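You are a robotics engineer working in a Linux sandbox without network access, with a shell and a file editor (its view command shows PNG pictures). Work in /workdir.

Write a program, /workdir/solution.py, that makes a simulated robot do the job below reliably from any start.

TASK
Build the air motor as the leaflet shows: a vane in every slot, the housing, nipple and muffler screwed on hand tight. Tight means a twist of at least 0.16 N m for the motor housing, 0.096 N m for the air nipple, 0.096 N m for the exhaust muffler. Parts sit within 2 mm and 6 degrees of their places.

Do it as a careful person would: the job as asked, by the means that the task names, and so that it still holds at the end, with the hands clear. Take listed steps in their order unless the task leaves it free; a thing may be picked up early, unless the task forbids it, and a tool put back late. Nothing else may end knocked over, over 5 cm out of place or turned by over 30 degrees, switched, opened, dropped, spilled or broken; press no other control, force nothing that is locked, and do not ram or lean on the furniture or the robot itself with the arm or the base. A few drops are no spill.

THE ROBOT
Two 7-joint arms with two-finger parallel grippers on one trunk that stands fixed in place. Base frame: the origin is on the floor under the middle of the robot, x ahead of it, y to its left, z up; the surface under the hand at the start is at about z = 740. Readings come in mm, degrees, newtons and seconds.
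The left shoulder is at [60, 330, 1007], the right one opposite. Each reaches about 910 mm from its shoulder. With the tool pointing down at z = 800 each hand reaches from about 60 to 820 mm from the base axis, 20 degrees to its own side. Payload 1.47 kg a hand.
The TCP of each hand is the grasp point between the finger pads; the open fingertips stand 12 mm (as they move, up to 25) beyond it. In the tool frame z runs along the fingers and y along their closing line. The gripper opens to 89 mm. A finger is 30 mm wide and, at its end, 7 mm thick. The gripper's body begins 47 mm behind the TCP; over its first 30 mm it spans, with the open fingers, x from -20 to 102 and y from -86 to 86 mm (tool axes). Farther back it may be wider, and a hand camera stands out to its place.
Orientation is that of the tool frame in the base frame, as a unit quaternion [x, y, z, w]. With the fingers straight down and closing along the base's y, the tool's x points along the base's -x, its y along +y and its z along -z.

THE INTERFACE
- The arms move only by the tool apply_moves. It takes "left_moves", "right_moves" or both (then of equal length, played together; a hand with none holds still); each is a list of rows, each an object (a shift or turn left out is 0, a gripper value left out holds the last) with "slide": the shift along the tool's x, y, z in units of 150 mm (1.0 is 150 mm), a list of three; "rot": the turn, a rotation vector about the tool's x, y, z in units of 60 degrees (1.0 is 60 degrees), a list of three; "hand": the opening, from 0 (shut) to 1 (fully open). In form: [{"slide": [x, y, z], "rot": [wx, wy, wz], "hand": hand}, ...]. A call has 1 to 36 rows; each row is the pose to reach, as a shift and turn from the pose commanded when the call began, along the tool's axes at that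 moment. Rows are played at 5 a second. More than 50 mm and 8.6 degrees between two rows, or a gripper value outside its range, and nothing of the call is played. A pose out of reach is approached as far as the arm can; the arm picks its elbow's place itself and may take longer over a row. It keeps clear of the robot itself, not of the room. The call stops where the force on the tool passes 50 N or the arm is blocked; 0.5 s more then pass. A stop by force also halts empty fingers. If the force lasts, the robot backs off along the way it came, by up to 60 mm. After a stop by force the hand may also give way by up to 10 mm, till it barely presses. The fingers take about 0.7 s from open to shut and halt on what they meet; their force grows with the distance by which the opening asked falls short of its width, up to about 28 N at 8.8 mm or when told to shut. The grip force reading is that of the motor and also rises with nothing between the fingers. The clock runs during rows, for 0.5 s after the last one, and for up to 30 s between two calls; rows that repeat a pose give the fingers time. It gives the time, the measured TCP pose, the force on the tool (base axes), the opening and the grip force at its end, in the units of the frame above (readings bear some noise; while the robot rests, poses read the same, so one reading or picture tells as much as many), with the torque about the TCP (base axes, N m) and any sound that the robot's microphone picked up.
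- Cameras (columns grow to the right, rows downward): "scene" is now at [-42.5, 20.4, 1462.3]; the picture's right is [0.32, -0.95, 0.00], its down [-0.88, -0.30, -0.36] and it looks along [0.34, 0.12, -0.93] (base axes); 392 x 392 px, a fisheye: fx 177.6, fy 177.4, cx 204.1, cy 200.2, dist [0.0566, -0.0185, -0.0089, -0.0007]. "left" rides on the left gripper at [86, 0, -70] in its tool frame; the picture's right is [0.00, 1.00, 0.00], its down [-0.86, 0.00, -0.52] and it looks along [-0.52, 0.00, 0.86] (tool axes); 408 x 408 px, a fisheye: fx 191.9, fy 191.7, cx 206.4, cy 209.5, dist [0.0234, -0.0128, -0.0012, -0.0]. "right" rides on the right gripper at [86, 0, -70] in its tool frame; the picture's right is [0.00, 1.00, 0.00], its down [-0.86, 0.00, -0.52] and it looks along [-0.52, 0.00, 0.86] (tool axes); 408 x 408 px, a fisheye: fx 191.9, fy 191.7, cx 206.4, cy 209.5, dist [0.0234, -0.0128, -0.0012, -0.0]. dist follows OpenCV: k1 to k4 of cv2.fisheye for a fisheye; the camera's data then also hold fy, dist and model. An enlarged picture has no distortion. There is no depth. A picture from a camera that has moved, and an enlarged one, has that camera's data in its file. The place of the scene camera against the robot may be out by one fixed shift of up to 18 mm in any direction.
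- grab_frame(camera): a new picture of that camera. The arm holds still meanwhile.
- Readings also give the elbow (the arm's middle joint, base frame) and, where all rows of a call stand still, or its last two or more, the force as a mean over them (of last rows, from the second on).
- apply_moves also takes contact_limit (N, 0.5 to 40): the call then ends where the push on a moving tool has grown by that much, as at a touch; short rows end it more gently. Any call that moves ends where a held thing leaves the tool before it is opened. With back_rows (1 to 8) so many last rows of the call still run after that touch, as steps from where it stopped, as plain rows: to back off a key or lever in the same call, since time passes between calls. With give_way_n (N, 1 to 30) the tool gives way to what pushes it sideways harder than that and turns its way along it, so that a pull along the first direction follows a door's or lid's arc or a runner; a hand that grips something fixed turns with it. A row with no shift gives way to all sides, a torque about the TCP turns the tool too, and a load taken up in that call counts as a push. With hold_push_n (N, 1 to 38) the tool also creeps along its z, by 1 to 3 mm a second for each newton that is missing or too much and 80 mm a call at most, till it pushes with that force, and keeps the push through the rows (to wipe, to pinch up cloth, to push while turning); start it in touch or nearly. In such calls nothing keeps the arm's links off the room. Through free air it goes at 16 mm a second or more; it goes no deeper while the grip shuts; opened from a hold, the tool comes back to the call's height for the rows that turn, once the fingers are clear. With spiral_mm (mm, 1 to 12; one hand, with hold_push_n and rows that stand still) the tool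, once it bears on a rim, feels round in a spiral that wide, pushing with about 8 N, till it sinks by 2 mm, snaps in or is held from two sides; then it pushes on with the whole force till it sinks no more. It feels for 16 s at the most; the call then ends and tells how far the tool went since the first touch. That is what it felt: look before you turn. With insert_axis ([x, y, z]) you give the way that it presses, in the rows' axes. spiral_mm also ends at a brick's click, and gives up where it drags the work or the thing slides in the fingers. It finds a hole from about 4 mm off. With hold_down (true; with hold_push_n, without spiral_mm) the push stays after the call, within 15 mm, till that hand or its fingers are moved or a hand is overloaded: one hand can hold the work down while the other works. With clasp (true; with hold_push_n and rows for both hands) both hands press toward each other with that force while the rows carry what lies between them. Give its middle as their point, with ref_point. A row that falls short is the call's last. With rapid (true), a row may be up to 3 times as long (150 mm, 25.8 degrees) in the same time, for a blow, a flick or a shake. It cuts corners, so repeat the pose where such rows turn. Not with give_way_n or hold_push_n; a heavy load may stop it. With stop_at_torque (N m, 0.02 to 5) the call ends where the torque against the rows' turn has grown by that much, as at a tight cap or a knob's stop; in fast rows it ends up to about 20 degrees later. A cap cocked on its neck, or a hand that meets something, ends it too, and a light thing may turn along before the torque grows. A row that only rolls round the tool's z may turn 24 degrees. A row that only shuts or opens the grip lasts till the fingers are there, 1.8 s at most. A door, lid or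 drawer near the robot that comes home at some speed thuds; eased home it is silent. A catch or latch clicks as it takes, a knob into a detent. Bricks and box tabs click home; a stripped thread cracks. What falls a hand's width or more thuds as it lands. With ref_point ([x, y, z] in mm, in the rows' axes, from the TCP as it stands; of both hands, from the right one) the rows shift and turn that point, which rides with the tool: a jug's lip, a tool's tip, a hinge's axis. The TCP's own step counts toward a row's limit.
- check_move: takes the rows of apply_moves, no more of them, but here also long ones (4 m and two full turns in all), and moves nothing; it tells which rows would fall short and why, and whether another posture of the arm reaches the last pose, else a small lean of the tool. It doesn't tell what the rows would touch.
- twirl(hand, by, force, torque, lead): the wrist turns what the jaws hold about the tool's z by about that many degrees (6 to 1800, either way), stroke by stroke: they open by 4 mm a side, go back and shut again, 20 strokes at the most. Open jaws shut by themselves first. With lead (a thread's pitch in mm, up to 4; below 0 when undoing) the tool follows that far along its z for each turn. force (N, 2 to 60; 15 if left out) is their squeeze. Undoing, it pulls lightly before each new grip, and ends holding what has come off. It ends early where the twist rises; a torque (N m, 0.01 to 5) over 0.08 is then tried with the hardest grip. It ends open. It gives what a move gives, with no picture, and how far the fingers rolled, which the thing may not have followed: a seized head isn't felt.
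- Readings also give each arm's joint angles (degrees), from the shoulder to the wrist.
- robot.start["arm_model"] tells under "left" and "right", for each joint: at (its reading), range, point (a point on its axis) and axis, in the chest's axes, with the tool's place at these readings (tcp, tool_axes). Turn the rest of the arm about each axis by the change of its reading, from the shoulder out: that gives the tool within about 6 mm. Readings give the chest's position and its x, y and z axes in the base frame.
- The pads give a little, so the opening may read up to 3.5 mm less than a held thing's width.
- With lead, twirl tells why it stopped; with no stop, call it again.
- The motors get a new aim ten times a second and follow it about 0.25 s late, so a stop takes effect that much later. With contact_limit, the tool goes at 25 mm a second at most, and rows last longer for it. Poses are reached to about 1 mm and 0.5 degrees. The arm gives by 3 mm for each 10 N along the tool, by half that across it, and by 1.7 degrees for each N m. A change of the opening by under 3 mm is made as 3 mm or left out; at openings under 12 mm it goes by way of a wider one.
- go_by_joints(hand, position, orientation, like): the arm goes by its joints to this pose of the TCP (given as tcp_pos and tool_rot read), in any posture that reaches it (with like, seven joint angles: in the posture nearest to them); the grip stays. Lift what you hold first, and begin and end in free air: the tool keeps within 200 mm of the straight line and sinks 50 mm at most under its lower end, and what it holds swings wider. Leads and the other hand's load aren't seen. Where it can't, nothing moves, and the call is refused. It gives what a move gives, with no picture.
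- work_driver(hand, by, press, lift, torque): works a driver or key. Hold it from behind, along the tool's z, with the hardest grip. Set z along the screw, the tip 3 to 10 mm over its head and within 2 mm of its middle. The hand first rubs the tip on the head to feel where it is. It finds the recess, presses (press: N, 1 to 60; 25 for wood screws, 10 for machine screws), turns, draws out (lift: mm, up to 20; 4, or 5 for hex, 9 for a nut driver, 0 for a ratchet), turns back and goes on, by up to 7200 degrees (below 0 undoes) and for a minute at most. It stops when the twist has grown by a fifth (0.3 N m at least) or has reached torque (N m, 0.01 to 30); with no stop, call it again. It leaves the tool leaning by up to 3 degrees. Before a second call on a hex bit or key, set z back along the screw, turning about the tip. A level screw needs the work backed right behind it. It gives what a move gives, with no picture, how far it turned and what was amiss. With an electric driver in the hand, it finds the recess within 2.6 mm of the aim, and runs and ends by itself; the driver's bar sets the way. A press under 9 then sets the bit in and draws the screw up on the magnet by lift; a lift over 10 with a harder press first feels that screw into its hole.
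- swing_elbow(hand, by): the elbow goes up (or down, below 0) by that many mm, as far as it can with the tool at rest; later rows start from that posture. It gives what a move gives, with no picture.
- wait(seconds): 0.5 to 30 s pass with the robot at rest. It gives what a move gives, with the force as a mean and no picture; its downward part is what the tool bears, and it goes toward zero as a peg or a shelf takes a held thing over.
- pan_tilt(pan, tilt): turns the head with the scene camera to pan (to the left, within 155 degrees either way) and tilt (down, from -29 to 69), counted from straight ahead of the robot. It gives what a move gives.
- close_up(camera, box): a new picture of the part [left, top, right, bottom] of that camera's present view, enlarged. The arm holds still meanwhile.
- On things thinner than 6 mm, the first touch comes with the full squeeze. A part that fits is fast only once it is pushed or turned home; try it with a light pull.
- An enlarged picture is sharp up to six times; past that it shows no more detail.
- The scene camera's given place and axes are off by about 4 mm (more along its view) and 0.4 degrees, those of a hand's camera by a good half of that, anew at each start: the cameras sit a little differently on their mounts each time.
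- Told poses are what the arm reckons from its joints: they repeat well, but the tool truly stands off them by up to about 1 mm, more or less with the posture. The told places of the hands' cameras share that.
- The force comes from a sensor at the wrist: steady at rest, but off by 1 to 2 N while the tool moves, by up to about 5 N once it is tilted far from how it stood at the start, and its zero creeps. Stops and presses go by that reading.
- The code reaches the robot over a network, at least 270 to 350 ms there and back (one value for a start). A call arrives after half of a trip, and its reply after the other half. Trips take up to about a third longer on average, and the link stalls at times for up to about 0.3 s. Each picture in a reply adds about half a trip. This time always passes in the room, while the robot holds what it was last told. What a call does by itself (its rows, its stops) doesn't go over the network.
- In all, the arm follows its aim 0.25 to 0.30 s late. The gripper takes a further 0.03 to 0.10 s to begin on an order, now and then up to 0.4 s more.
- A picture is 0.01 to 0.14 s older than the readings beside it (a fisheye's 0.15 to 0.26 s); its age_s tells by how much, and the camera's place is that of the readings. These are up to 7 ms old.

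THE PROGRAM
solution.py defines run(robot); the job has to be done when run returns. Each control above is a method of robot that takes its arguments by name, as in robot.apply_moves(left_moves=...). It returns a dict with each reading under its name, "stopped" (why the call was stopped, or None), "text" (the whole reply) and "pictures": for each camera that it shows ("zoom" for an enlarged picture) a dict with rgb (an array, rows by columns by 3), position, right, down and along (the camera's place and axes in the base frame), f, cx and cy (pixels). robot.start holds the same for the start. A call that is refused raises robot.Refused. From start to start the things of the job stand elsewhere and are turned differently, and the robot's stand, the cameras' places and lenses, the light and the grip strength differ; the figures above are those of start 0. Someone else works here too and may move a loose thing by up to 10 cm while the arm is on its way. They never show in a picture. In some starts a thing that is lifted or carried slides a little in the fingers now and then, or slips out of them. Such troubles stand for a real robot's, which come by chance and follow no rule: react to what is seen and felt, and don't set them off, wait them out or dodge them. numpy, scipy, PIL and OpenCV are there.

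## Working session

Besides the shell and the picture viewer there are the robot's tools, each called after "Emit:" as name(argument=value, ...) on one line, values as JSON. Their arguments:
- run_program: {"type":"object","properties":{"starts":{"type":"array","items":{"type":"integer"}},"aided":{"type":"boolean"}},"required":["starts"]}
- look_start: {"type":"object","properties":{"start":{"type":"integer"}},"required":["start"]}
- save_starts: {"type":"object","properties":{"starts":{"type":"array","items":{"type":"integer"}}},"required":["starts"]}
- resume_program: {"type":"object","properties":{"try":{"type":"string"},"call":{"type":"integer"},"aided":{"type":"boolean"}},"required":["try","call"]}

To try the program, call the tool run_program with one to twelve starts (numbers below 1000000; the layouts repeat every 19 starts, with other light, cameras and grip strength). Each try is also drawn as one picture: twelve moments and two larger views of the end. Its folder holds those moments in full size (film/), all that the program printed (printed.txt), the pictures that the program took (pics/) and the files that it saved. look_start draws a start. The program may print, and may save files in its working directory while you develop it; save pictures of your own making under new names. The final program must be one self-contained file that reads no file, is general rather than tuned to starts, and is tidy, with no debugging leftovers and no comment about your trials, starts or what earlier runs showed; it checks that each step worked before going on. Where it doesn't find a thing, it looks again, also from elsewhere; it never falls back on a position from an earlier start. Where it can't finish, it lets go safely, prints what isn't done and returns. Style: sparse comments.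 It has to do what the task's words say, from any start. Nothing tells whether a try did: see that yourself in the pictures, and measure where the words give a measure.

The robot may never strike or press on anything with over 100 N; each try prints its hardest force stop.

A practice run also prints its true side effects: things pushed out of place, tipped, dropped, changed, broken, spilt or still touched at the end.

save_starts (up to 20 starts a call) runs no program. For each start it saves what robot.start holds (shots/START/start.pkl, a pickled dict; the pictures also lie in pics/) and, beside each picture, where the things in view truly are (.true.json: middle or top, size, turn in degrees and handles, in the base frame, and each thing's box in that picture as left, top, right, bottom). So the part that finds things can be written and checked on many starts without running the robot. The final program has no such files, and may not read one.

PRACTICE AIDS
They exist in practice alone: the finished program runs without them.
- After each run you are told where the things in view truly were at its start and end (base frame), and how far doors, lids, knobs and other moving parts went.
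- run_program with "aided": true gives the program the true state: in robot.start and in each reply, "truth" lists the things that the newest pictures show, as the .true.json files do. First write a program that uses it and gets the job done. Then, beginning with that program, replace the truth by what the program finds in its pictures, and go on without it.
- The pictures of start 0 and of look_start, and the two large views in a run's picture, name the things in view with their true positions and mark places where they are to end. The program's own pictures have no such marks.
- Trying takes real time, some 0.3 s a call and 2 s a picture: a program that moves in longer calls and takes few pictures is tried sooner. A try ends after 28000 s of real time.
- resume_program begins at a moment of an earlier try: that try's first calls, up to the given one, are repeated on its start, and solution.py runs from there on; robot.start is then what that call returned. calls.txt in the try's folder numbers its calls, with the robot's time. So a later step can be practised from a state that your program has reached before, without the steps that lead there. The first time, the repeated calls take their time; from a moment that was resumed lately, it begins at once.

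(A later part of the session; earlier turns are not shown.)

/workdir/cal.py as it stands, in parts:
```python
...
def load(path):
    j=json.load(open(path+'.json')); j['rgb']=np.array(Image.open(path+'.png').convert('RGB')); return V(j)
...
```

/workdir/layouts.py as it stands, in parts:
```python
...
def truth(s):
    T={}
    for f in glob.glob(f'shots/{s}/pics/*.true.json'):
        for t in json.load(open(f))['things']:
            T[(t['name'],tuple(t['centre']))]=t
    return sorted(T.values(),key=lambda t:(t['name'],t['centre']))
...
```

```bash
cd /workdir && cat cal.py && cat c4.py && cat c9.py && cat layouts.py && cat mont.py && cat solution.py
```

```text
import numpy as np, cv2, pickle, json
from scipy.spatial.transform import Rotation as Rot
from scipy.optimize import least_squares
from PIL import Image
np.set_printoptions(precision=2,suppress=True,linewidth=200)
class V:
    def __init__(s,pic):
        s.img=cv2.GaussianBlur(pic['rgb'].astype(np.float32),(0,0),0.7); s.rgb=pic['rgb']
        A=np.stack([pic['right'],pic['down'],pic['along']],1); U,_,W=np.linalg.svd(A); s.A=U@W
        s.c=np.array(pic['position'],float); s.f,s.cx,s.cy=pic['f'],pic['cx'],pic['cy']; s.fy=pic.get('fy',s.f)
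    def pose(s,d=None,t=None):
        c,A=s.c,s.A
        if d is not None: c=c+A@d[:3]; A=A@Rot.from_rotvec(d[3:],degrees=True).as_matrix()
        if t is not None:
            c=c+t[:3]
            if len(t)>3: A=Rot.from_rotvec(t[3:],degrees=True).as_matrix()@A
        return c,A
    def proj(s,P,d=None,t=None):
        c,A=s.pose(d,t); Q=(P-c)@A
        return np.stack([s.cx+s.f*Q[...,0]/Q[...,2],s.cy+s.fy*Q[...,1]/Q[...,2]],-1)
    def ray(s,uv,d=None,t=None):
        c,A=s.pose(d,t); uv=np.asarray(uv,float)
        return c,np.stack([(uv[...,0]-s.cx)/s.f,(uv[...,1]-s.cy)/s.fy,np.ones(uv.shape[:-1])],-1)@A.T
def load(path):
    j=json.load(open(path+'.json')); j['rgb']=np.array(Image.open(path+'.png').convert('RGB')); return V(j)
def samp(img,uv):
    sh=uv.shape[:-1]; m=uv.reshape(sh[0],-1,2).astype(np.float32)
    return cv2.remap(img,m[...,0],m[...,1],cv2.INTER_CUBIC,borderMode=cv2.BORDER_REPLICATE).reshape(*sh,-1)
def search(v,uv,tn,r,thr=3):
    tn=tn/np.linalg.norm(tn,axis=1,keepdims=True); n=np.stack([tn[:,1],-tn[:,0]],1)
    s=np.arange(-r-1,r+1.01,.5)
    pr=np.mean([samp(v.img,uv[:,None]+s[None,:,None]*n[:,None]+k*tn[:,None]) for k in(-2,-1,0,1,2)],0)
    g=np.linalg.norm(pr[:,2:]-pr[:,:-2],axis=2); s=s[1:-1]
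    pk=(g[:,1:-1]>=g[:,2:])&(g[:,1:-1]>g[:,:-2])
    sc=np.where(pk,g[:,1:-1]*np.exp(-.5*(s[1:-1]/r*1.5)**2),0); i=sc.argmax(1)+1; k=np.arange(len(uv))
    a,b,c=g[k,i-1],g[k,i],g[k,i+1]; off=s[i]+.25*(a-c)/np.minimum(a-2*b+c,-1e-6)
    ok=(sc.max(1)>0)&(b>thr)&(uv>4).all(1)&(uv<403).all(1)
    return n,uv+n*off[:,None],ok
def circ(c,r,n=60,R=np.eye(3)):
    a=np.arange(n)*2*np.pi/n; u=np.stack([np.cos(a),np.sin(a),0*a],1); t=np.stack([-np.sin(a),np.cos(a),0*a],1)
    return np.asarray(c)+r*u@R.T,t@R.T
def seg(a,b,n=20):
    a,b=np.array(a,float),np.array(b,float); t=(np.arange(n)+.5)/n
    return a+t[:,None]*(b-a),np.tile((b-a)/np.linalg.norm(b-a),(n,1))
def sil(c,r,z0,z1,cam,n=10):
    d=cam[:2]-np.array(c[:2]); a=np.arctan2(d[1],d[0]); b=np.arccos(min(1,r/np.linalg.norm(d)))
    o=[seg([c[0]+r*np.cos(a+k*b),c[1]+r*np.sin(a+k*b),z0],[c[0]+r*np.cos(a+k*b),c[1]+r*np.sin(a+k*b),z1],n) for k in(1,-1)]
    return np.vstack([x[0] for x in o]),np.vstack([x[1] for x in o])
def draw(v,uv,k=2,ok=None):
    im=cv2.resize(v.rgb,None,fx=k,fy=k,interpolation=cv2.INTER_CUBIC)
    for i,p in enumerate(uv):
        if abs(p).max()<1000: cv2.circle(im,tuple(((p+.5)*k*16-8).astype(int).tolist()),14,(0,255,0) if ok is None or ok[i] else (255,0,255),-1,cv2.LINE_AA,4)
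    return im
def bundle(views,model,p0,free,d0,dprior=(3,.5),tprior=(.5,.05),rs=(12,8,5,3,2,2),t0=None):
    p=dict(p0); d=np.array(d0,float); T=np.zeros((len(views),6)) if t0 is None else t0.copy()
    def unpack(x):
        q=dict(p); q.update(zip(free,x)); return q,x[len(free):len(free)+6],x[len(free)+6:].reshape(-1,6)
    def pts(q,v):
        o=model(q,v); return np.vstack([x[0] for x in o]),np.vstack([x[1] for x in o])
    for r in rs:
        M=[]
        for v,t in zip(views,T):
            P,Tn=pts(p,v); uv=v.proj(P,d,t); M.append(search(v,uv,v.proj(P+.1*Tn,d,t)-uv,r))
        def res(x):
            q,dd,TT=unpack(x); o=[]
            for v,t,(n,e,ok) in zip(views,TT,M):
                z=((v.proj(pts(q,v)[0],dd,t)-e)*n).sum(1)[ok]; s=max(.4,r/6)
                o.append(np.sign(z)*np.sqrt(np.log1p((z/s)**2))*.5)
            return np.concatenate(o+[(dd-d0)/np.repeat(dprior,3),(TT/np.repeat(tprior,3)).ravel()])
        x=least_squares(res,np.r_[[p[k] for k in free],d,T.ravel()],max_nfev=8,x_scale='jac').x
        p,d,T=unpack(x)
    return p,d,T,[draw(v,v.proj(pts(p,v)[0],d,t),2,m[2]) for v,t,m in zip(views,T,M)]
def ortho(v,c,half,k,d=None,t=None,R=np.eye(3)):
    g=(np.arange(int(2*half*k))+.5)/k-half; X,Y=np.meshgrid(g,-g)
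    P=np.asarray(c)+np.stack([X,Y,0*X],-1)@R.T
    return np.clip(samp(v.rgb.astype(np.float32),v.proj(P,d,t)),0,255).astype(np.uint8)
from c2 import *
from scipy.spatial import ConvexHull
m,D=pickle.load(open('runs/005_start1/data.pkl','rb'))
# told mount, averaged
Ms=[];Rs=[]
for x in D:
    if x['hand']=='right':
        v=V(x['pic']); R=Rot.from_quat(x['read']['right_tool_rot']).as_matrix()
        Ms.append(R.T@(v.c-x['read']['right_tcp_pos'])); Rs.append(R.T@v.A)
Mp=np.mean(Ms[:20],0); MR=Rot.from_matrix(Rs[:20]).mean().as_matrix()
print(Mp,np.std(Ms[:20:2],0),np.std((Rot.from_matrix(Rs[:20:2])*Rot.from_matrix(MR).inv()).as_rotvec(degrees=True),0), 'start',m['right']['position'])
print('true mount',Mp+MR@d[:3],(Rot.from_matrix(MR)*Rot.from_rotvec(d[3:],degrees=True)).as_matrix().T.round(4).tolist())
views=[]
for x in D:
    if x['name'][0]=='f':
        v=V(x['pic']); v.c,v.A=Mp,MR; v.op=x['read']['right_opening']; v.name=x['name']; views.append(v)
def slab(w,y0,y1,z1,z0,r):
    a=np.linspace(0,np.pi/2,7); q=[(s*(w-r+r*np.cos(t)),z1-r+r*np.sin(t)) for s in(1,-1) for t in a]+[(w,z0),(-w,z0)]
    return np.array([[x,y,z] for x,z in q for y in(y0,y1)])
def pieces(p,op):
    h=op/2; tip=p['tip']-42.04+np.sqrt(55**2-(h-9.03)**2); o=[]
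    for s in(1,-1):
        for P in(slab(p['pw'],h+p['y0'],h+p['y1'],tip-p['pz'],tip-40,p['pr']),slab(p['w'],h+p['y1'],h+p['y2'],tip,tip-40,p['r']),slab(p['bw'],h+p['y2'],h+p['y3'],tip-p['bz'],tip-40,p['br'])):
            o.append(P*[1,s,1])
    return o
def model(p,v):
    pc=pieces(p,v.op)
    if not hasattr(v,'sel'):
        U=[v.proj(P,d) for P in pc]; H=[ConvexHull(u) for u in U]; v.sel=[]
        for i,(u,hh) in enumerate(zip(U,H)):
            for a,b in zip(hh.vertices,np.roll(hh.vertices,-1)):
                n=int(np.linalg.norm(u[a]-u[b])/4+.7)
                for t in(np.arange(n)+.5)/max(n,1):
                    q=u[a]+t*(u[b]-u[a]); Q=pc[i][a]+t*(pc[i][b]-pc[i][a])
                    if Q[2]>pc[1][:,2].max()-28 and all((g.equations@np.r_[q,1]).max()>1.2 for j,g in enumerate(H) if j!=i): v.sel.append((i,a,b,t))
        v.sel=np.array(v.sel)
    i,a,b=v.sel[:,:3].astype(int).T; t=v.sel[:,3:]; pc=np.array(pc); e=pc[i,b]-pc[i,a]
    return [(pc[i,a]+t*e,e/np.linalg.norm(e,axis=1,keepdims=True))]
p=dict(tip=12,pw=14.8,y0=0,y1=1.5,pz=.7,pr=4,w=15.5,y2=7,r=5,bw=9,y3=13,bz=6,br=5)
for rs in((12,8,5),(5,3,2)):
    for v in views: v.__dict__.pop('sel',0)
    p,dd,T,ims=bundle(views,model,p,list(p),d,dprior=(.01,.002),tprior=(.05,.005),rs=rs)
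    print({k:round(float(v),2) for k,v in p.items()},T[:,:3].round(2).tolist())
def Rz(a): return Rot.from_euler('z',a,degrees=True).as_matrix()
def T_(p,o):
    R=Rz(p.get('a',0)); return [(P@R.T+[p['x'],p['y'],0],t@R.T) for P,t in o]
def plate(p,v):
    return T_(p,[circ([0,0,p['z']],p['R']),circ([0,0,p['zh']],p['rh']),circ([0,0,p['zh']],p['rp']),circ([-p['h'],0,p['z']],p['hr'],20),circ([0,0,p['zf']],p['rc'],24)])
p0=dict(x=531,y=238,a=132,z=746,R=28.52,zh=754,rh=16.1,rp=14.1,h=24.6,hr=2.6,zf=746,rc=5.9)
q,dd,T,im2=bundle([W['plate_top'],W['plate_obl']],plate,p0,[k for k in p0 if k not in('x','y','z')],np.array([-2.16,1.96,-1.1,0,0,0]),dprior=(3,.01),tprior=(.1,.01),rs=(5,4,3,2))
print({k:round(float(v),2) for k,v in q.items()},dd)
mont([ims[1],ims[2],ims[4],ims[6],*im2],cols=3,size=600)
from cal import *
from mont import mont
from scipy.spatial import ConvexHull
s=open('c4.py').read(); exec(s[s.index('def slab'):s.index('p=dict(tip=12')])
m,D=pickle.load(open('runs/007_start1/data.pkl','rb')); out=pickle.load(open('c8.pkl','rb')); o=[]
for h in('right','left'):
    views=[]
    for x in D:
        if x['name'].startswith(h+'_f'):
            v=V(x['pic']); v.c,v.A=out[h]; v.op=89 if x['read'][h+'_opening']>80 else 0; views.append(v)
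    p=dict(tip=12.2,pw=15,y0=0,y1=1.1,pz=.5,pr=3.5,w=16,y2=5.93,r=4.5,bw=8,y3=12.8,bz=8.2,br=5); d=np.zeros(6)
    for rs,free,pr in(((20,12,8),[],(1,.001)),((5,3,2),1,(1,.001)),((3,2,2),1,(1,.001))):
        for v in views: v.__dict__.pop('sel',0)
        p,d,T,ims=bundle(views,model,p,[k for k in p if k not in('tip','br','bw','w','pw')] if free else [],d,dprior=pr,tprior=(.02,.002),rs=rs)
        print(h,{k:round(float(v),2) for k,v in p.items()},out[h][1]@d[:3],out[h][0]+out[h][1]@d[:3])
    o+=ims
mont(o,cols=3,size=500)
import json,glob,pickle
def truth(s):
    T={}
    for f in glob.glob(f'shots/{s}/pics/*.true.json'):
        for t in json.load(open(f))['things']:
            T[(t['name'],tuple(t['centre']))]=t
    return sorted(T.values(),key=lambda t:(t['name'],t['centre']))
if __name__=='__main__':
  for s in range(19):
    d=pickle.load(open(f'shots/{s}/start.pkl','rb'))
    print('==',s,d['left_tcp_pos'],d['right_tcp_pos'],d['head pan, tilt'],d['chest position'])
    for t in truth(s):
        print('  ',t['name'],t['centre'],t['size'],t['yaw'],t['tilt'],t['foot_top_z'],{k:v for k,v in t.items() if k not in('name','centre','size','yaw','tilt','foot_top_z','box')} or '')
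import sys
from PIL import Image, ImageDraw
def mont(files,out='/workdir/pics/v.png',cols=4,size=408,rot=0):
    rows=(len(files)+cols-1)//cols
    W=Image.new('RGB',(size*cols,size*rows))
    for i,f in enumerate(files):
        im=(Image.open(f) if isinstance(f,str) else Image.fromarray(f)).convert('RGB').rotate(rot)
        k=size/max(im.size); im=im.resize((int(im.size[0]*k),int(im.size[1]*k)),Image.LANCZOS)
        if isinstance(f,str): ImageDraw.Draw(im).text((2,2),f.split('/')[-1],fill=(255,255,0))
        W.paste(im,(size*(i%cols),size*(i//cols)))
    W.save(out)
if __name__=='__main__':
    a=sys.argv[1:]; kw={}
    while '=' in a[0]:
        k,v=a.pop(0).split('='); kw[k]=v if k=='out' else int(v)
    mont(a,**kw)
import sys,time; sys.path.insert(0,'/workdir')
from lib0 import *
exec(open('/workdir/kin.py').read())
def run(robot):
    b=Cal(robot)
    M=np.array([520,-70,770.])
    C={}
    for h,sg in(('left',1),('right',-1)):
        c=C[h]=Chain(robot.start,h)
        T=pose([330,400*sg,1000])@aim(90*sg)
        q=c.solve(T,[0,10,0,110,0,90,-90]); print(q)
        b.last=robot.go_by_joints(hand=h,position=T[:3,3].tolist(),orientation=Rotation.from_matrix(T[:3,:3]).as_quat().tolist(),like=q.tolist())
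        b.cmd[h]=b.meas(h); print(b.last['t'],b.last[h+'_joint angles'],b.last[h+'_tcp_pos'])
    def log(h):
        T=pose(*b.meas(h)[:1],R=b.meas(h)[1]); q=C[h].solve(T,[0,10,0,110,0,90,b.last[h+'_joint angles'][6]])
        print(h,b.last[h+'_tcp_pos'],b.last[h+'_joint angles'],None if q is None else q.round(),b.last[h+'_elbow'],(C[h].forward(np.array(b.last[h+'_joint angles']))[0][:3,3]-T[:3,3]).round(1))
    for h,sg in(('right',-1),('left',1)):
        b.go(h,[420,150*sg,900],down(90*sg)); log(h)
        b.shot(h,[0,45,5],25,h+'_fp',tool=True); b.shot(h,[0,-45,5],25,h+'_fm',tool=True)
        b.go(h,[500,-70,880],down(90*sg),hand=0.0,hold=3); log(h)
        b.shot(h,[0,0,15],20,h+'_f0',tool=True)
        b.go(h,hand=1,hold=3)
        for k,(yaw,pitch) in enumerate(((0,0),(0,-20),(45,0),(90,20),(90,0),(90,-30),(135,0),(180,0),(225,0),(270,0))):
            b.go(h,[500,-70,880],down(yaw*sg,pitch),hold=3); log(h)
            b.shot(h,M,95,f'{h}_m{k}')
        b.go(h,[500,-70,900],down(135*sg))
        for p in([600,100*sg,900],[450,450*sg,800],[330,0,900],[330,400*sg,1000]):
            if p[0]==330 and p[1]==0: b.go(h,[450,450*sg,900])
            b.go(h,p); log(h)
    b.go('right',[480,-600,950],down(-270+360*1,35)) if False else None
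    b.go('right',[450,-520,950],down(-135)); b.go('right',[540,-600,930],down(-270),hold=2); log('right')
    b.shot('right',[700,-350,870],260,'leafside')
    b.save()
```

View /workdir/start0/pics/000_scene.png

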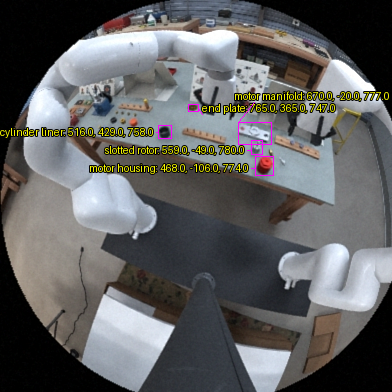

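```bash
cd /workdir && python3 layouts.py | head -80; ls runs/*; ls runs/004_start1/*.png | head -60
```

```text
== 0 [443.6, 132.6, 1030.0] [431.0, -168.9, 1051.0] [18.9, 68.8] [0.0, 0.0, 1007.0]
   air nipple [545.0, -195.0, 748.0] [20.0, 17.0, 44.0] 137.0 90 [740.0, 757.0] 
   cylinder liner [516.0, 429.0, 758.0] [58.0, 58.0, 36.0] -164.0 0 [740.0, 776.0] 
   end plate [765.0, 365.0, 747.0] [58.0, 58.0, 14.0] 85.0 0 [740.0, 754.0] 
   exhaust muffler [571.0, -130.0, 748.0] [20.0, 17.0, 42.0] -61.0 96 [738.0, 759.0] 
   motor bearing [680.0, -289.0, 768.0] [26.0, 26.0, 8.0] -90.0 0 [764.0, 772.0] 
   motor bearing [680.0, -233.0, 768.0] [26.0, 26.0, 8.0] -90.0 0 [764.0, 772.0] 
   motor housing [468.0, -106.0, 774.0] [65.0, 65.0, 69.0] 153.0 0 [740.0, 809.0] 
   motor manifold [670.0, -20.0, 777.0] [164.0, 66.0, 75.0] -90.0 0 [740.0, 815.0] 
   rotor vane [560.0, 135.0, 762.0] [10.0, 3.0, 36.0] 0.0 0 [744.0, 779.0] 
   rotor vane [560.0, 171.0, 762.0] [10.0, 3.0, 36.0] 0.0 0 [744.0, 779.0] 
   rotor vane [560.0, 207.0, 762.0] [10.0, 3.0, 36.0] 0.0 0 [744.0, 779.0] 
   rotor vane [560.0, 243.0, 762.0] [10.0, 3.0, 36.0] 0.0 0 [744.0, 779.0] 
   rotor vane [560.0, 279.0, 762.0] [10.0, 3.0, 36.0] 0.0 0 [744.0, 779.0] 
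   rotor vane [560.0, 315.0, 762.0] [10.0, 3.0, 36.0] 0.0 0 [744.0, 779.0] 
   slotted rotor [559.0, -49.0, 780.0] [40.0, 40.0, 79.0] -48.0 0 [740.0, 820.0] 
== 1 [449.1, 110.1, 1022.5] [420.9, -258.4, 1038.1] [-16.1, 55.1] [-0.1, 0.1, 1007.0]
   air nipple [436.0, -85.0, 748.0] [20.0, 17.0, 44.0] 57.0 90 [740.0, 757.0] 
   cylinder liner [427.0, -8.0, 758.0] [58.0, 58.0, 36.0] 149.0 0 [740.0, 776.0] 
   end plate [531.0, 238.0, 747.0] [58.0, 58.0, 14.0] 132.0 0 [740.0, 754.0] 
   exhaust muffler [484.0, -347.0, 748.0] [20.0, 17.0, 42.0] 143.0 96 [738.0, 759.0] 
   motor bearing [530.0, -339.0, 768.0] [26.0, 26.0, 8.0] -90.0 0 [764.0, 772.0] 
   motor bearing [530.0, -283.0, 768.0] [26.0, 26.0, 8.0] -90.0 0 [764.0, 772.0] 
   motor housing [389.0, -261.0, 774.0] [65.0, 65.0, 69.0] -3.0 0 [740.0, 809.0] 
   motor leaflet [699.0, 182.0, 873.0] [420.0, 193.0, 265.0] -87.0 0 [740.0, 1005.0] 
   motor manifold [520.0, -70.0, 777.0] [164.0, 66.0, 75.0] -90.0 0 [740.0, 815.0] 
   rotor vane [410.0, 85.0, 762.0] [10.0, 3.0, 36.0] 0.0 0 [744.0, 779.0] 
   rotor vane [410.0, 121.0, 762.0] [10.0, 3.0, 36.0] 0.0 0 [744.0, 779.0] 
   rotor vane [410.0, 157.0, 762.0] [10.0, 3.0, 36.0] 0.0 0 [744.0, 779.0] 
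   rotor vane [410.0, 193.0, 762.0] [10.0, 3.0, 36.0] 0.0 0 [744.0, 779.0] 
   rotor vane [410.0, 229.0, 762.0] [10.0, 3.0, 36.0] 0.0 0 [744.0, 779.0] 
   rotor vane [410.0, 265.0, 762.0] [10.0, 3.0, 36.0] 0.0 0 [744.0, 779.0] 
   slotted rotor [333.0, -131.0, 780.0] [40.0, 40.0, 79.0] 38.0 0 [740.0, 820.0] 
== 2 [420.1, 194.6, 1043.4] [406.4, -219.8, 1074.9] [-2.4, 51.8] [-0.2, -0.1, 1007.0]
   air nipple [582.0, -253.0, 748.0] [20.0, 17.0, 44.0] -35.0 90 [740.0, 757.0] 
   cylinder liner [431.0, 308.0, 758.0] [58.0, 58.0, 36.0] 63.0 0 [740.0, 776.0] 
   end plate [619.0, 297.0, 747.0] [58.0, 58.0, 14.0] 34.0 0 [740.0, 754.0] 
   exhaust muffler [486.0, -225.0, 748.0] [20.0, 17.0, 42.0] -12.0 96 [738.0, 759.0] 
   motor bearing [630.0, -289.0, 768.0] [26.0, 26.0, 8.0] -90.0 0 [764.0, 772.0] 
   motor bearing [630.0, -233.0, 768.0] [26.0, 26.0, 8.0] -90.0 0 [764.0, 772.0] 
   motor housing [473.0, -138.0, 774.0] [65.0, 65.0, 69.0] 133.0 0 [740.0, 809.0] 
   motor manifold [620.0, -20.0, 777.0] [164.0, 66.0, 75.0] -90.0 0 [740.0, 815.0] 
   rotor vane [510.0, 135.0, 762.0] [10.0, 3.0, 36.0] 0.0 0 [744.0, 779.0] 
   rotor vane [510.0, 171.0, 762.0] [10.0, 3.0, 36.0] 0.0 0 [744.0, 779.0] 
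   rotor vane [510.0, 207.0, 762.0] [10.0, 3.0, 36.0] 0.0 0 [744.0, 779.0] 
   rotor vane [510.0, 243.0, 762.0] [10.0, 3.0, 36.0] 0.0 0 [744.0, 779.0] 
   rotor vane [510.0, 279.0, 762.0] [10.0, 3.0, 36.0] 0.0 0 [744.0, 779.0] 
   rotor vane [510.0, 315.0, 762.0] [10.0, 3.0, 36.0] 0.0 0 [744.0, 779.0] 
   slotted rotor [442.0, 25.0, 780.0] [40.0, 40.0, 79.0] 180.0 0 [740.0, 820.0] 
== 3 [364.0, 142.8, 1082.9] [399.1, -234.4, 1087.9] [10.3, 59.8] [0.2, 0.2, 1007.1]
   air nipple [755.0, -181.0, 750.0] [20.0, 17.0, 44.0] -97.0 90 [738.0, 761.0] 
   cylinder liner [626.0, -14.0, 758.0] [58.0, 58.0, 36.0] -176.0 0 [740.0, 776.0] 
   end plate [758.0, 258.0, 747.0] [58.0, 58.0, 14.0] 46.0 0 [740.0, 754.0] 
   exhaust muffler [631.0, -191.0, 748.0] [20.0, 17.0, 42.0] 71.0 96 [738.0, 759.0] 
   motor bearing [730.0, -339.0, 768.0] [26.0, 26.0, 8.0] -90.0 0 [764.0, 772.0] 
   motor bearing [730.0, -283.0, 768.0] [26.0, 26.0, 8.0] -90.0 0 [764.0, 772.0] 
   motor housing [528.0, -198.0, 774.0] [65.0, 65.0, 69.0] -121.0 0 [740.0, 809.0] 
   rotor vane [610.0, 265.0, 762.0] [10.0, 3.0, 36.0] 0.0 0 [744.0, 779.0] 
   slotted rotor [536.0, -60.0, 780.0] [40.0, 40.0, 79.0] -59.0 0 [740.0, 820.0] 
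== 4 [364.8, 284.9, 1092.8] [449.3, -110.0, 1004.7] [12.8, 54.5] [-0.0, -0.1, 1007.1]
   air nipple [397.0, -305.0, 748.0] [20.0, 17.0, 44.0] 28.0 90 [740.0, 757.0] 
   cylinder liner [557.0, 321.0, 758.0] [58.0, 58.0, 36.0] -62.0 0 [740.0, 776.0] 
   end plate [382.0, 450.0, 747.0] [58.0, 58.0, 14.0] -101.0 0 [740.0, 754.0] 
   exhaust muffler [427.0, 1.0, 748.0] [20.0, 17.0, 42.0] -96.0 96 [738.0, 759.0] 
   fuse leaflet [776.0, -90.0, 873.0] [420.0, 193.0, 265.0] 90.0 0 [740.0, 1005.0] 
   motor bearing [580.0, -139.0, 768.0] [26.0, 26.0, 8.0] -90.0 0 [764.0, 772.0] 
   motor bearing [580.0, -83.0, 768.0] [26.0, 26.0, 8.0] -90.0 0 [764.0, 772.0] 
   motor housing [469.0, -142.0, 774.0] [65.0, 65.0, 69.0] 86.0 0 [740.0, 809.0] 
   motor manifold [570.0, 130.0, 777.0] [164.0, 66.0, 75.0] -90.0 0 [740.0, 815.0] 
   rotor vane [460.0, 285.0, 762.0] [10.0, 3.0, 36.0] 0.0 0 [744.0, 779.0] 
   rotor vane [460.0, 321.0, 762.0] [10.0, 3.0, 36.0] 0.0 0 [744.0, 779.0] 
   rotor vane [460.0, 357.0, 762.0] [10.0, 3.0, 36.0] 0.0 0 [744.0, 779.0] 
   rotor vane [460.0, 393.0, 762.0] [10.0, 3.0, 36.0] 0.0 0 [744.0, 779.0] 
   rotor vane [460.0, 429.0, 762.0] [10.0, 3.0, 36.0] 0.0 0 [744.0, 779.0] 
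   rotor vane [460.0, 465.0, 762.0] [10.0, 3.0, 36.0] 0.0 0 [744.0, 779.0] 
   slotted rotor [474.0, 108.0, 780.0] [40.0, 40.0, 79.0] 149.0 0 [740.0, 820.0] 
== 5 [360.4, 290.4, 1092.5] [449.8, -107.9, 1031.0] [5.0, 50.2] [-0.1, -0.2, 1006.8]
   air nipple [410.0, -141.0, 748.0] [20.0, 17.0, 44.0] 177.0 90 [740.0, 757.0] 
   cylinder liner [575.0, 322.0, 758.0] [58.0, 58.0, 36.0] 114.0 0 [740.0, 776.0] 
   end plate [461.0, 195.0, 747.0] [58.0, 58.0, 14.0] -152.0 0 [740.0, 754.0] 
runs/002_start1:
pics

runs/003_start1:
calls.txt
film
film.png
leaf.png
leaf00.png
leaf01.png
leaf10.png
leaf11.png
leaf20.png
leaf21.png
pics
printed.txt
solution.py

runs/004_start1:
bear_obl.png
bear_top.png
calls.txt
film
film.png
hous_obl.png
hous_top.png
leaf.png
leaf00.png
leaf01.png
leaf10.png
leaf11.png
leaf20.png
leaf21.png
leaf30.png
leaf31.png
liner_obl.png
liner_top.png
man_obl.png
man_top.png
muf_obl.png
muf_top.png
nip_obl.png
nip_top.png
pics
plate_obl.png
plate_top.png
printed.txt
rotor_obl.png
rotor_top.png
solution.py
vane_obl.png
vane_top.png

runs/005_start1:
calls.txt
data.pkl
f0.png
f0z.png
f10.png
f10m.png
f10p.png
f3.png
f6.png
film
film.png
m0a.png
m0b.png
m1a.png
m1b.png
m2a.png
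m2b.png
m3a.png
m3b.png
m4a.png
m4b.png
m5a.png
m5b.png
m6a.png
m6b.png
m7a.png
m7b.png
m8a.png
m8b.png
m9a.png
m9b.png
pics
printed.txt
s0_0.png
s0_10.png
s0_2.png
s0_w.png
s90_0.png
s90_10.png
s90_2.png
s90_w.png
solution.py

runs/006_start1:
a0.png
a1.png
b0.png
b1.png
b2.png
b3.png
b4.png
b5.png
b6.png
b7.png
b8.png
b9.png
calls.txt
data.pkl
end.png
film
film.png
pics
printed.txt
solution.py

runs/007_start1:
calls.txt
data.pkl
film
film.png
leafside.png
left_f0.png
left_fm.png
left_fp.png
left_m0.png
left_m1.png
left_m2.png
left_m3.png
left_m4.png
left_m5.png
left_m6.png
left_m7.png
left_m8.png
left_m9.png
pics
printed.txt
right_f0.png
right_fm.png
right_fp.png
right_m0.png
right_m1.png
right_m2.png
right_m3.png
right_m4.png
right_m5.png
right_m6.png
right_m7.png
right_m8.png
right_m9.png
solution.py
runs/004_start1/bear_obl.png
runs/004_start1/bear_top.png
runs/004_start1/film.png
runs/004_start1/hous_obl.png
runs/004_start1/hous_top.png
runs/004_start1/leaf.png
runs/004_start1/leaf00.png
runs/004_start1/leaf01.png
runs/004_start1/leaf10.png
runs/004_start1/leaf11.png
runs/004_start1/leaf20.png
runs/004_start1/leaf21.png
runs/004_start1/leaf30.png
runs/004_start1/leaf31.png
runs/004_start1/liner_obl.png
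runs/004_start1/liner_top.png
runs/004_start1/man_obl.png
runs/004_start1/man_top.png
runs/004_start1/muf_obl.png
runs/004_start1/muf_top.png
runs/004_start1/nip_obl.png
runs/004_start1/nip_top.png
runs/004_start1/plate_obl.png
runs/004_start1/plate_top.png
runs/004_start1/rotor_obl.png
runs/004_start1/rotor_top.png
runs/004_start1/vane_obl.png
runs/004_start1/vane_top.pngTraceback (most recent call last):
  File "/workdir/layouts.py", line 13, in <module>
    print('  ',t['name'],t['centre'],t['size'],t['yaw'],t['tilt'],t['foot_top_z'],{k:v for k,v in t.items() if k not in('name','centre','size','yaw','tilt','foot_top_z','box')} or '')
    ~~~~~^^^^^^^^^^^^^^^^^^^^^^^^^^^^^^^^^^^^^^^^^^^^^^^^^^^^^^^^^^^^^^^^^^^^^^^^^^^^^^^^^^^^^^^^^^^^^^^^^^^^^^^^^^^^^^^^^^^^^^^^^^^^^^^^^^^^^^^^^^^^^^^^^^^^^^^^^^^^^^^^^^^^^^^^^^^^^^
BrokenPipeError: [Errno 32] Broken pipe
```

```bash
cd /workdir && python3 mont.py cols=6 size=300 runs/004_start1/{bear,hous,liner,man,muf,nip,plate,rotor,vane}_{top,obl}.png && cp pics/v.png pics/parts.png; python3 mont.py cols=2 size=700 out=pics/w.png runs/004_start1/leaf.png runs/007_start1/leafside.png
```

```text
(no output)
```

View /workdir/pics/parts.png

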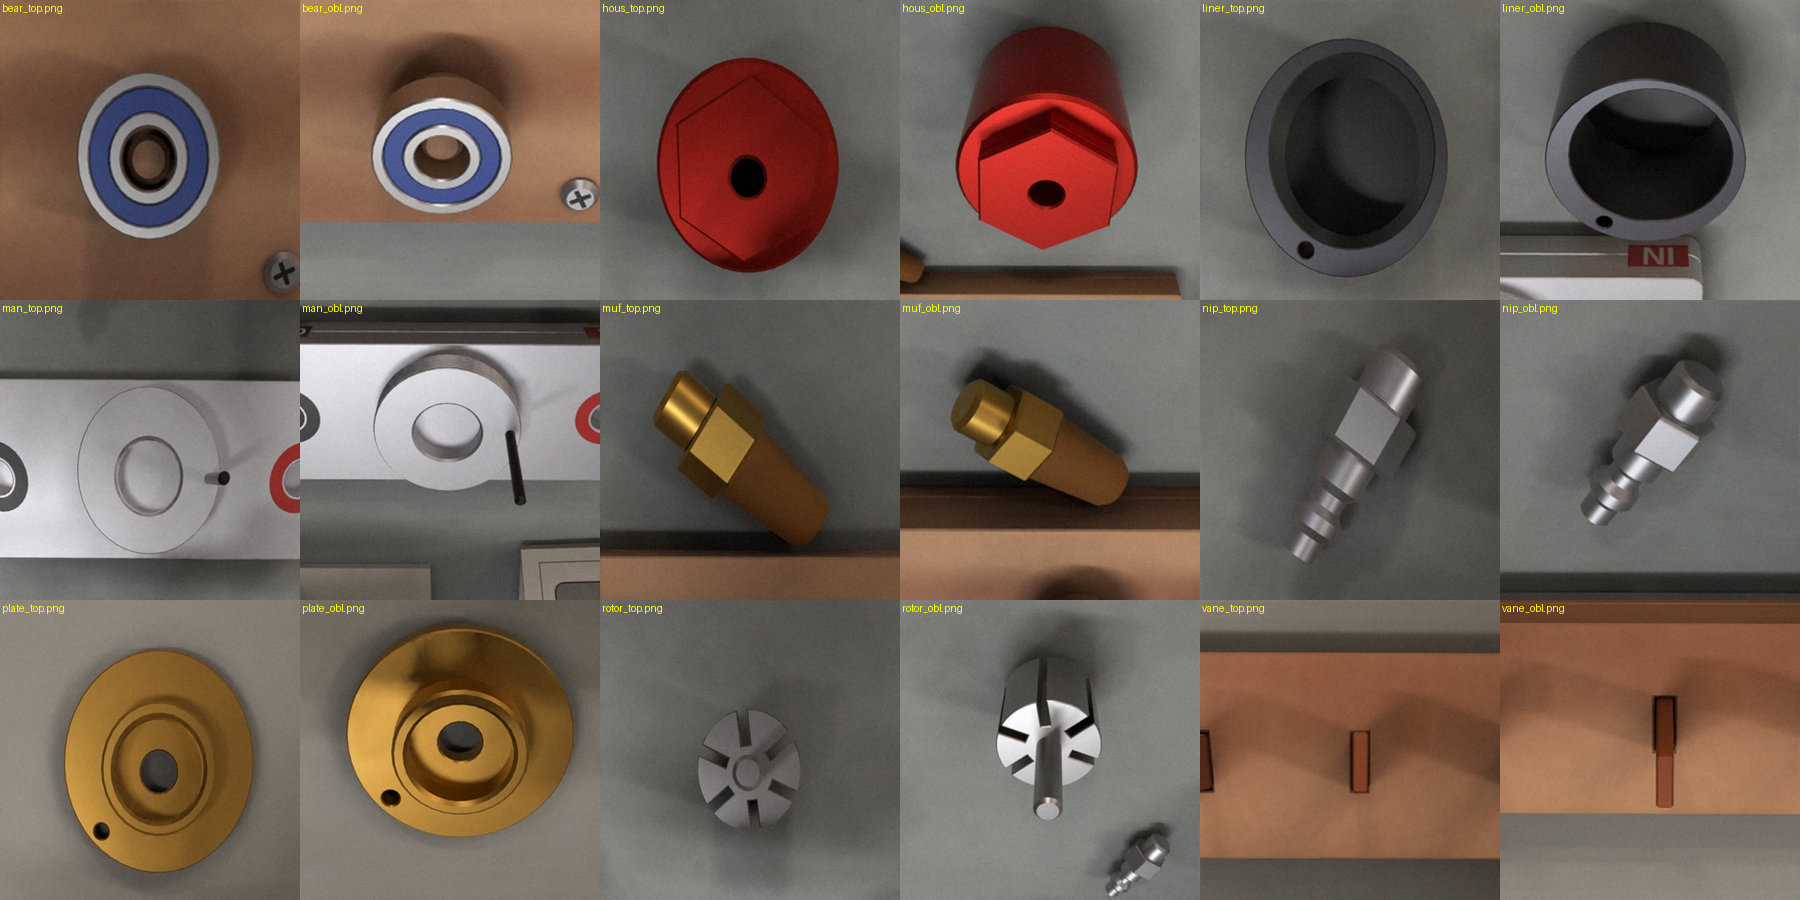

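View /workdir/pics/w.png

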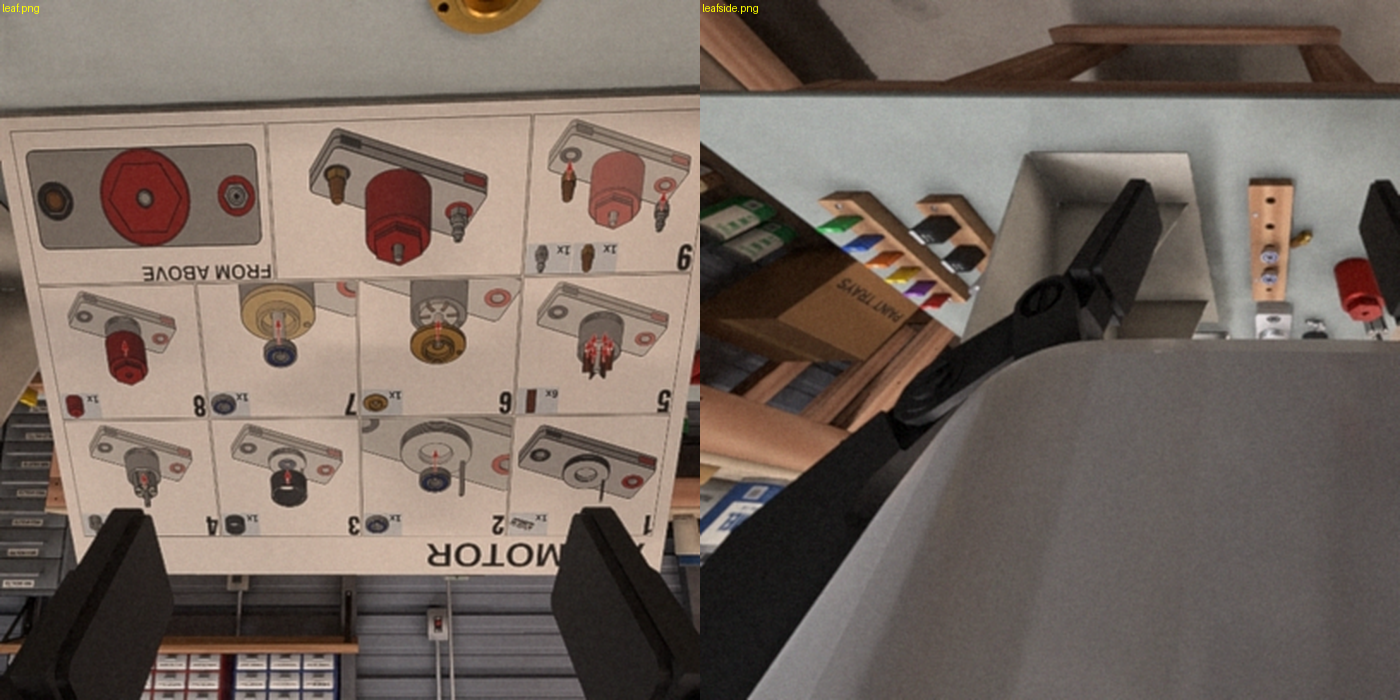

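```bash
cd /workdir && python3 mont.py cols=3 size=600 runs/007_start1/{right,left}_{fm,f0,fp}.png; python3 c9.py >/tmp/c9.txt; cp pics/v.png pics/w.png; cat /tmp/c9.txt;  python3 mont.py cols=3 size=600 runs/007_start1/{right,left}_{fm,f0,fp}.png; python3 - <<'E'
import pickle
d=pickle.load(open('/workdir/shots/1/start.pkl','rb'))
print(d['arm_model']); print({k:v for k,v in d['pictures']['left'].items() if k!='rgb'})
from layouts import truth
for s in range(19):
    T=truth(s); M=[t for t in T if t['name']=='motor bearing']
    X,Y=M[0]['centre'][0]-10,M[0]['centre'][1]+269
    print(s,[(t['name'],t['centre'][0]-X,t['centre'][1]-Y,t['yaw']) for t in T if 'leaf' in t['name']])
E
```

```text
right {'tip': 12.2, 'pw': 15.0, 'y0': 0.0, 'y1': 1.1, 'pz': 0.5, 'pr': 3.5, 'w': 16.0, 'y2': 5.93, 'r': 4.5, 'bw': 8.0, 'y3': 12.8, 'bz': 8.2, 'br': 5.0} [-1.26 -0.11  0.96] [ 84.31   1.73 -68.99]
right {'tip': 12.2, 'pw': 15.0, 'y0': -0.44, 'y1': 1.13, 'pz': 1.13, 'pr': 3.26, 'w': 16.0, 'y2': 5.95, 'r': 5.15, 'bw': 8.0, 'y3': 12.82, 'bz': 9.16, 'br': 5.0} [-1.53 -0.12  0.93] [ 84.04   1.72 -69.02]
right {'tip': 12.2, 'pw': 15.0, 'y0': -0.44, 'y1': 1.13, 'pz': 1.02, 'pr': 2.85, 'w': 16.0, 'y2': 5.95, 'r': 5.0, 'bw': 8.0, 'y3': 12.82, 'bz': 9.06, 'br': 5.0} [-1.53 -0.12  1.04] [ 84.04   1.72 -68.91]
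left {'tip': 12.2, 'pw': 15.0, 'y0': 0.0, 'y1': 1.1, 'pz': 0.5, 'pr': 3.5, 'w': 16.0, 'y2': 5.93, 'r': 4.5, 'bw': 8.0, 'y3': 12.8, 'bz': 8.2, 'br': 5.0} [-1.08 -0.08  1.25] [ 85.43  -0.99 -73.47]
left {'tip': 12.2, 'pw': 15.0, 'y0': -0.44, 'y1': 1.12, 'pz': 1.39, 'pr': 3.0, 'w': 16.0, 'y2': 5.93, 'r': 5.6, 'bw': 8.0, 'y3': 12.8, 'bz': 9.44, 'br': 5.0} [-1.44 -0.12  1.04] [ 85.07  -1.03 -73.68]
left {'tip': 12.2, 'pw': 15.0, 'y0': -0.44, 'y1': 1.13, 'pz': 1.4, 'pr': 3.17, 'w': 16.0, 'y2': 5.94, 'r': 5.6, 'bw': 8.0, 'y3': 12.8, 'bz': 9.45, 'br': 5.0} [-1.44 -0.12  1.03] [ 85.07  -1.03 -73.69]
{'left': {'at': [27.21, -6.02, 2.16, 114.4, 0.16, 71.65, -150.73], 'range': [[-175.0, 175.0], [-116.0, 118.0], [-175.0, 175.0], [-3.0, 181.0], [-175.0, 175.0], [-95.0, 178.0], [-175.0, 175.0]], 'point': [[60.0, 330.0, 0.0], [60.0, 330.0, 0.0], [32.7, 344.0, 291.4], [78.2, 318.4, 296.9], [382.8, 147.2, 262.4], [382.8, 147.2, 262.4], [449.1, 110.2, 165.4]], 'axis': [[0.0, 0.0, -1.0], [0.4573, 0.8893, 0.0], [0.0933, -0.0479, -0.9945], [0.4902, 0.8716, 0.0039], [-0.8277, 0.4641, 0.3154], [0.4894, 0.872, 0.0013], [-0.0001, -0.0014, 1.0]], 'slides': [False, False, False, False, False, False, False], 'tcp': [449.1, 110.4, 15.6], 'tool_axes': [[-1.0, 0.0006, -0.0001], [0.0006, 1.0, 0.0014], [0.0001, 0.0014, -1.0]]}, 'right': {'at': [88.17, -47.82, -53.93, 123.83, -36.78, 89.34, -133.95], 'range': [[-175.0, 175.0], [-116.0, 118.0], [-175.0, 175.0], [-3.0, 181.0], [-175.0, 175.0], [-95.0, 178.0], [-175.0, 175.0]], 'point': [[60.0, -330.0, 0.0], [60.0, -330.0, 0.0], [53.1, -547.0, 196.7], [96.1, -527.6, 219.6], [368.0, -313.1, 277.8], [368.0, -313.1, 277.8], [420.8, -258.4, 180.8]], 'axis': [[0.0, 0.0, 1.0], [-0.9995, 0.0319, 0.0], [-0.0237, -0.7407, 0.6714], [-0.5711, 0.5612, 0.599], [0.6948, 0.7191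, -0.0113], [-0.7192, 0.6949, 0.0004], [-0.0002, 0.0005, -1.0]], 'slides': [False, False, False, False, False, False, False], 'tcp': [420.8, -258.3, 31.0], 'tool_axes': [[-1.0, 0.0011, 0.0002], [0.0011, 1.0, 0.0005], [-0.0002, 0.0005, -1.0]]}}
{'position': array([ 363.3,  111.1, 1094.8]), 'right': array([-5.0e-04,  1.0e+00,  3.4e-03]), 'down': array([ 0.8558, -0.0013,  0.5173]), 'along': array([ 0.5173,  0.0031, -0.8558]), 'f': 191.9, 'cx': 206.4, 'cy': 209.5, 'fy': 191.7, 'dist': array([ 0.0234, -0.0128, -0.0012, -0.    ]), 'model': 'fisheye', 'age_s': 0.199}
0 []
1 [('motor leaflet', 179.0, 252.0, -87.0)]
2 []
3 []
4 [('fuse leaflet', 206.0, -220.0, 90.0)]
5 [('fuse leaflet', 206.0, -220.0, 90.0)]
6 [('motor leaflet', 245.0, 244.0, -106.0)]
7 [('motor leaflet', 240.0, 218.0, -92.0)]
8 [('fuse leaflet', 206.0, -220.0, 90.0)]
9 []
10 []
11 [('fuse leaflet', 206.0, -220.0, 90.0)]
12 [('fuse leaflet', 206.0, -220.0, 90.0)]
13 []
14 [('fuse leaflet', 206.0, -220.0, 90.0)]
15 []
16 [('motor leaflet', 187.0, 291.0, -81.0)]
17 [('fuse leaflet', 206.0, -220.0, 90.0)]
18 []
```

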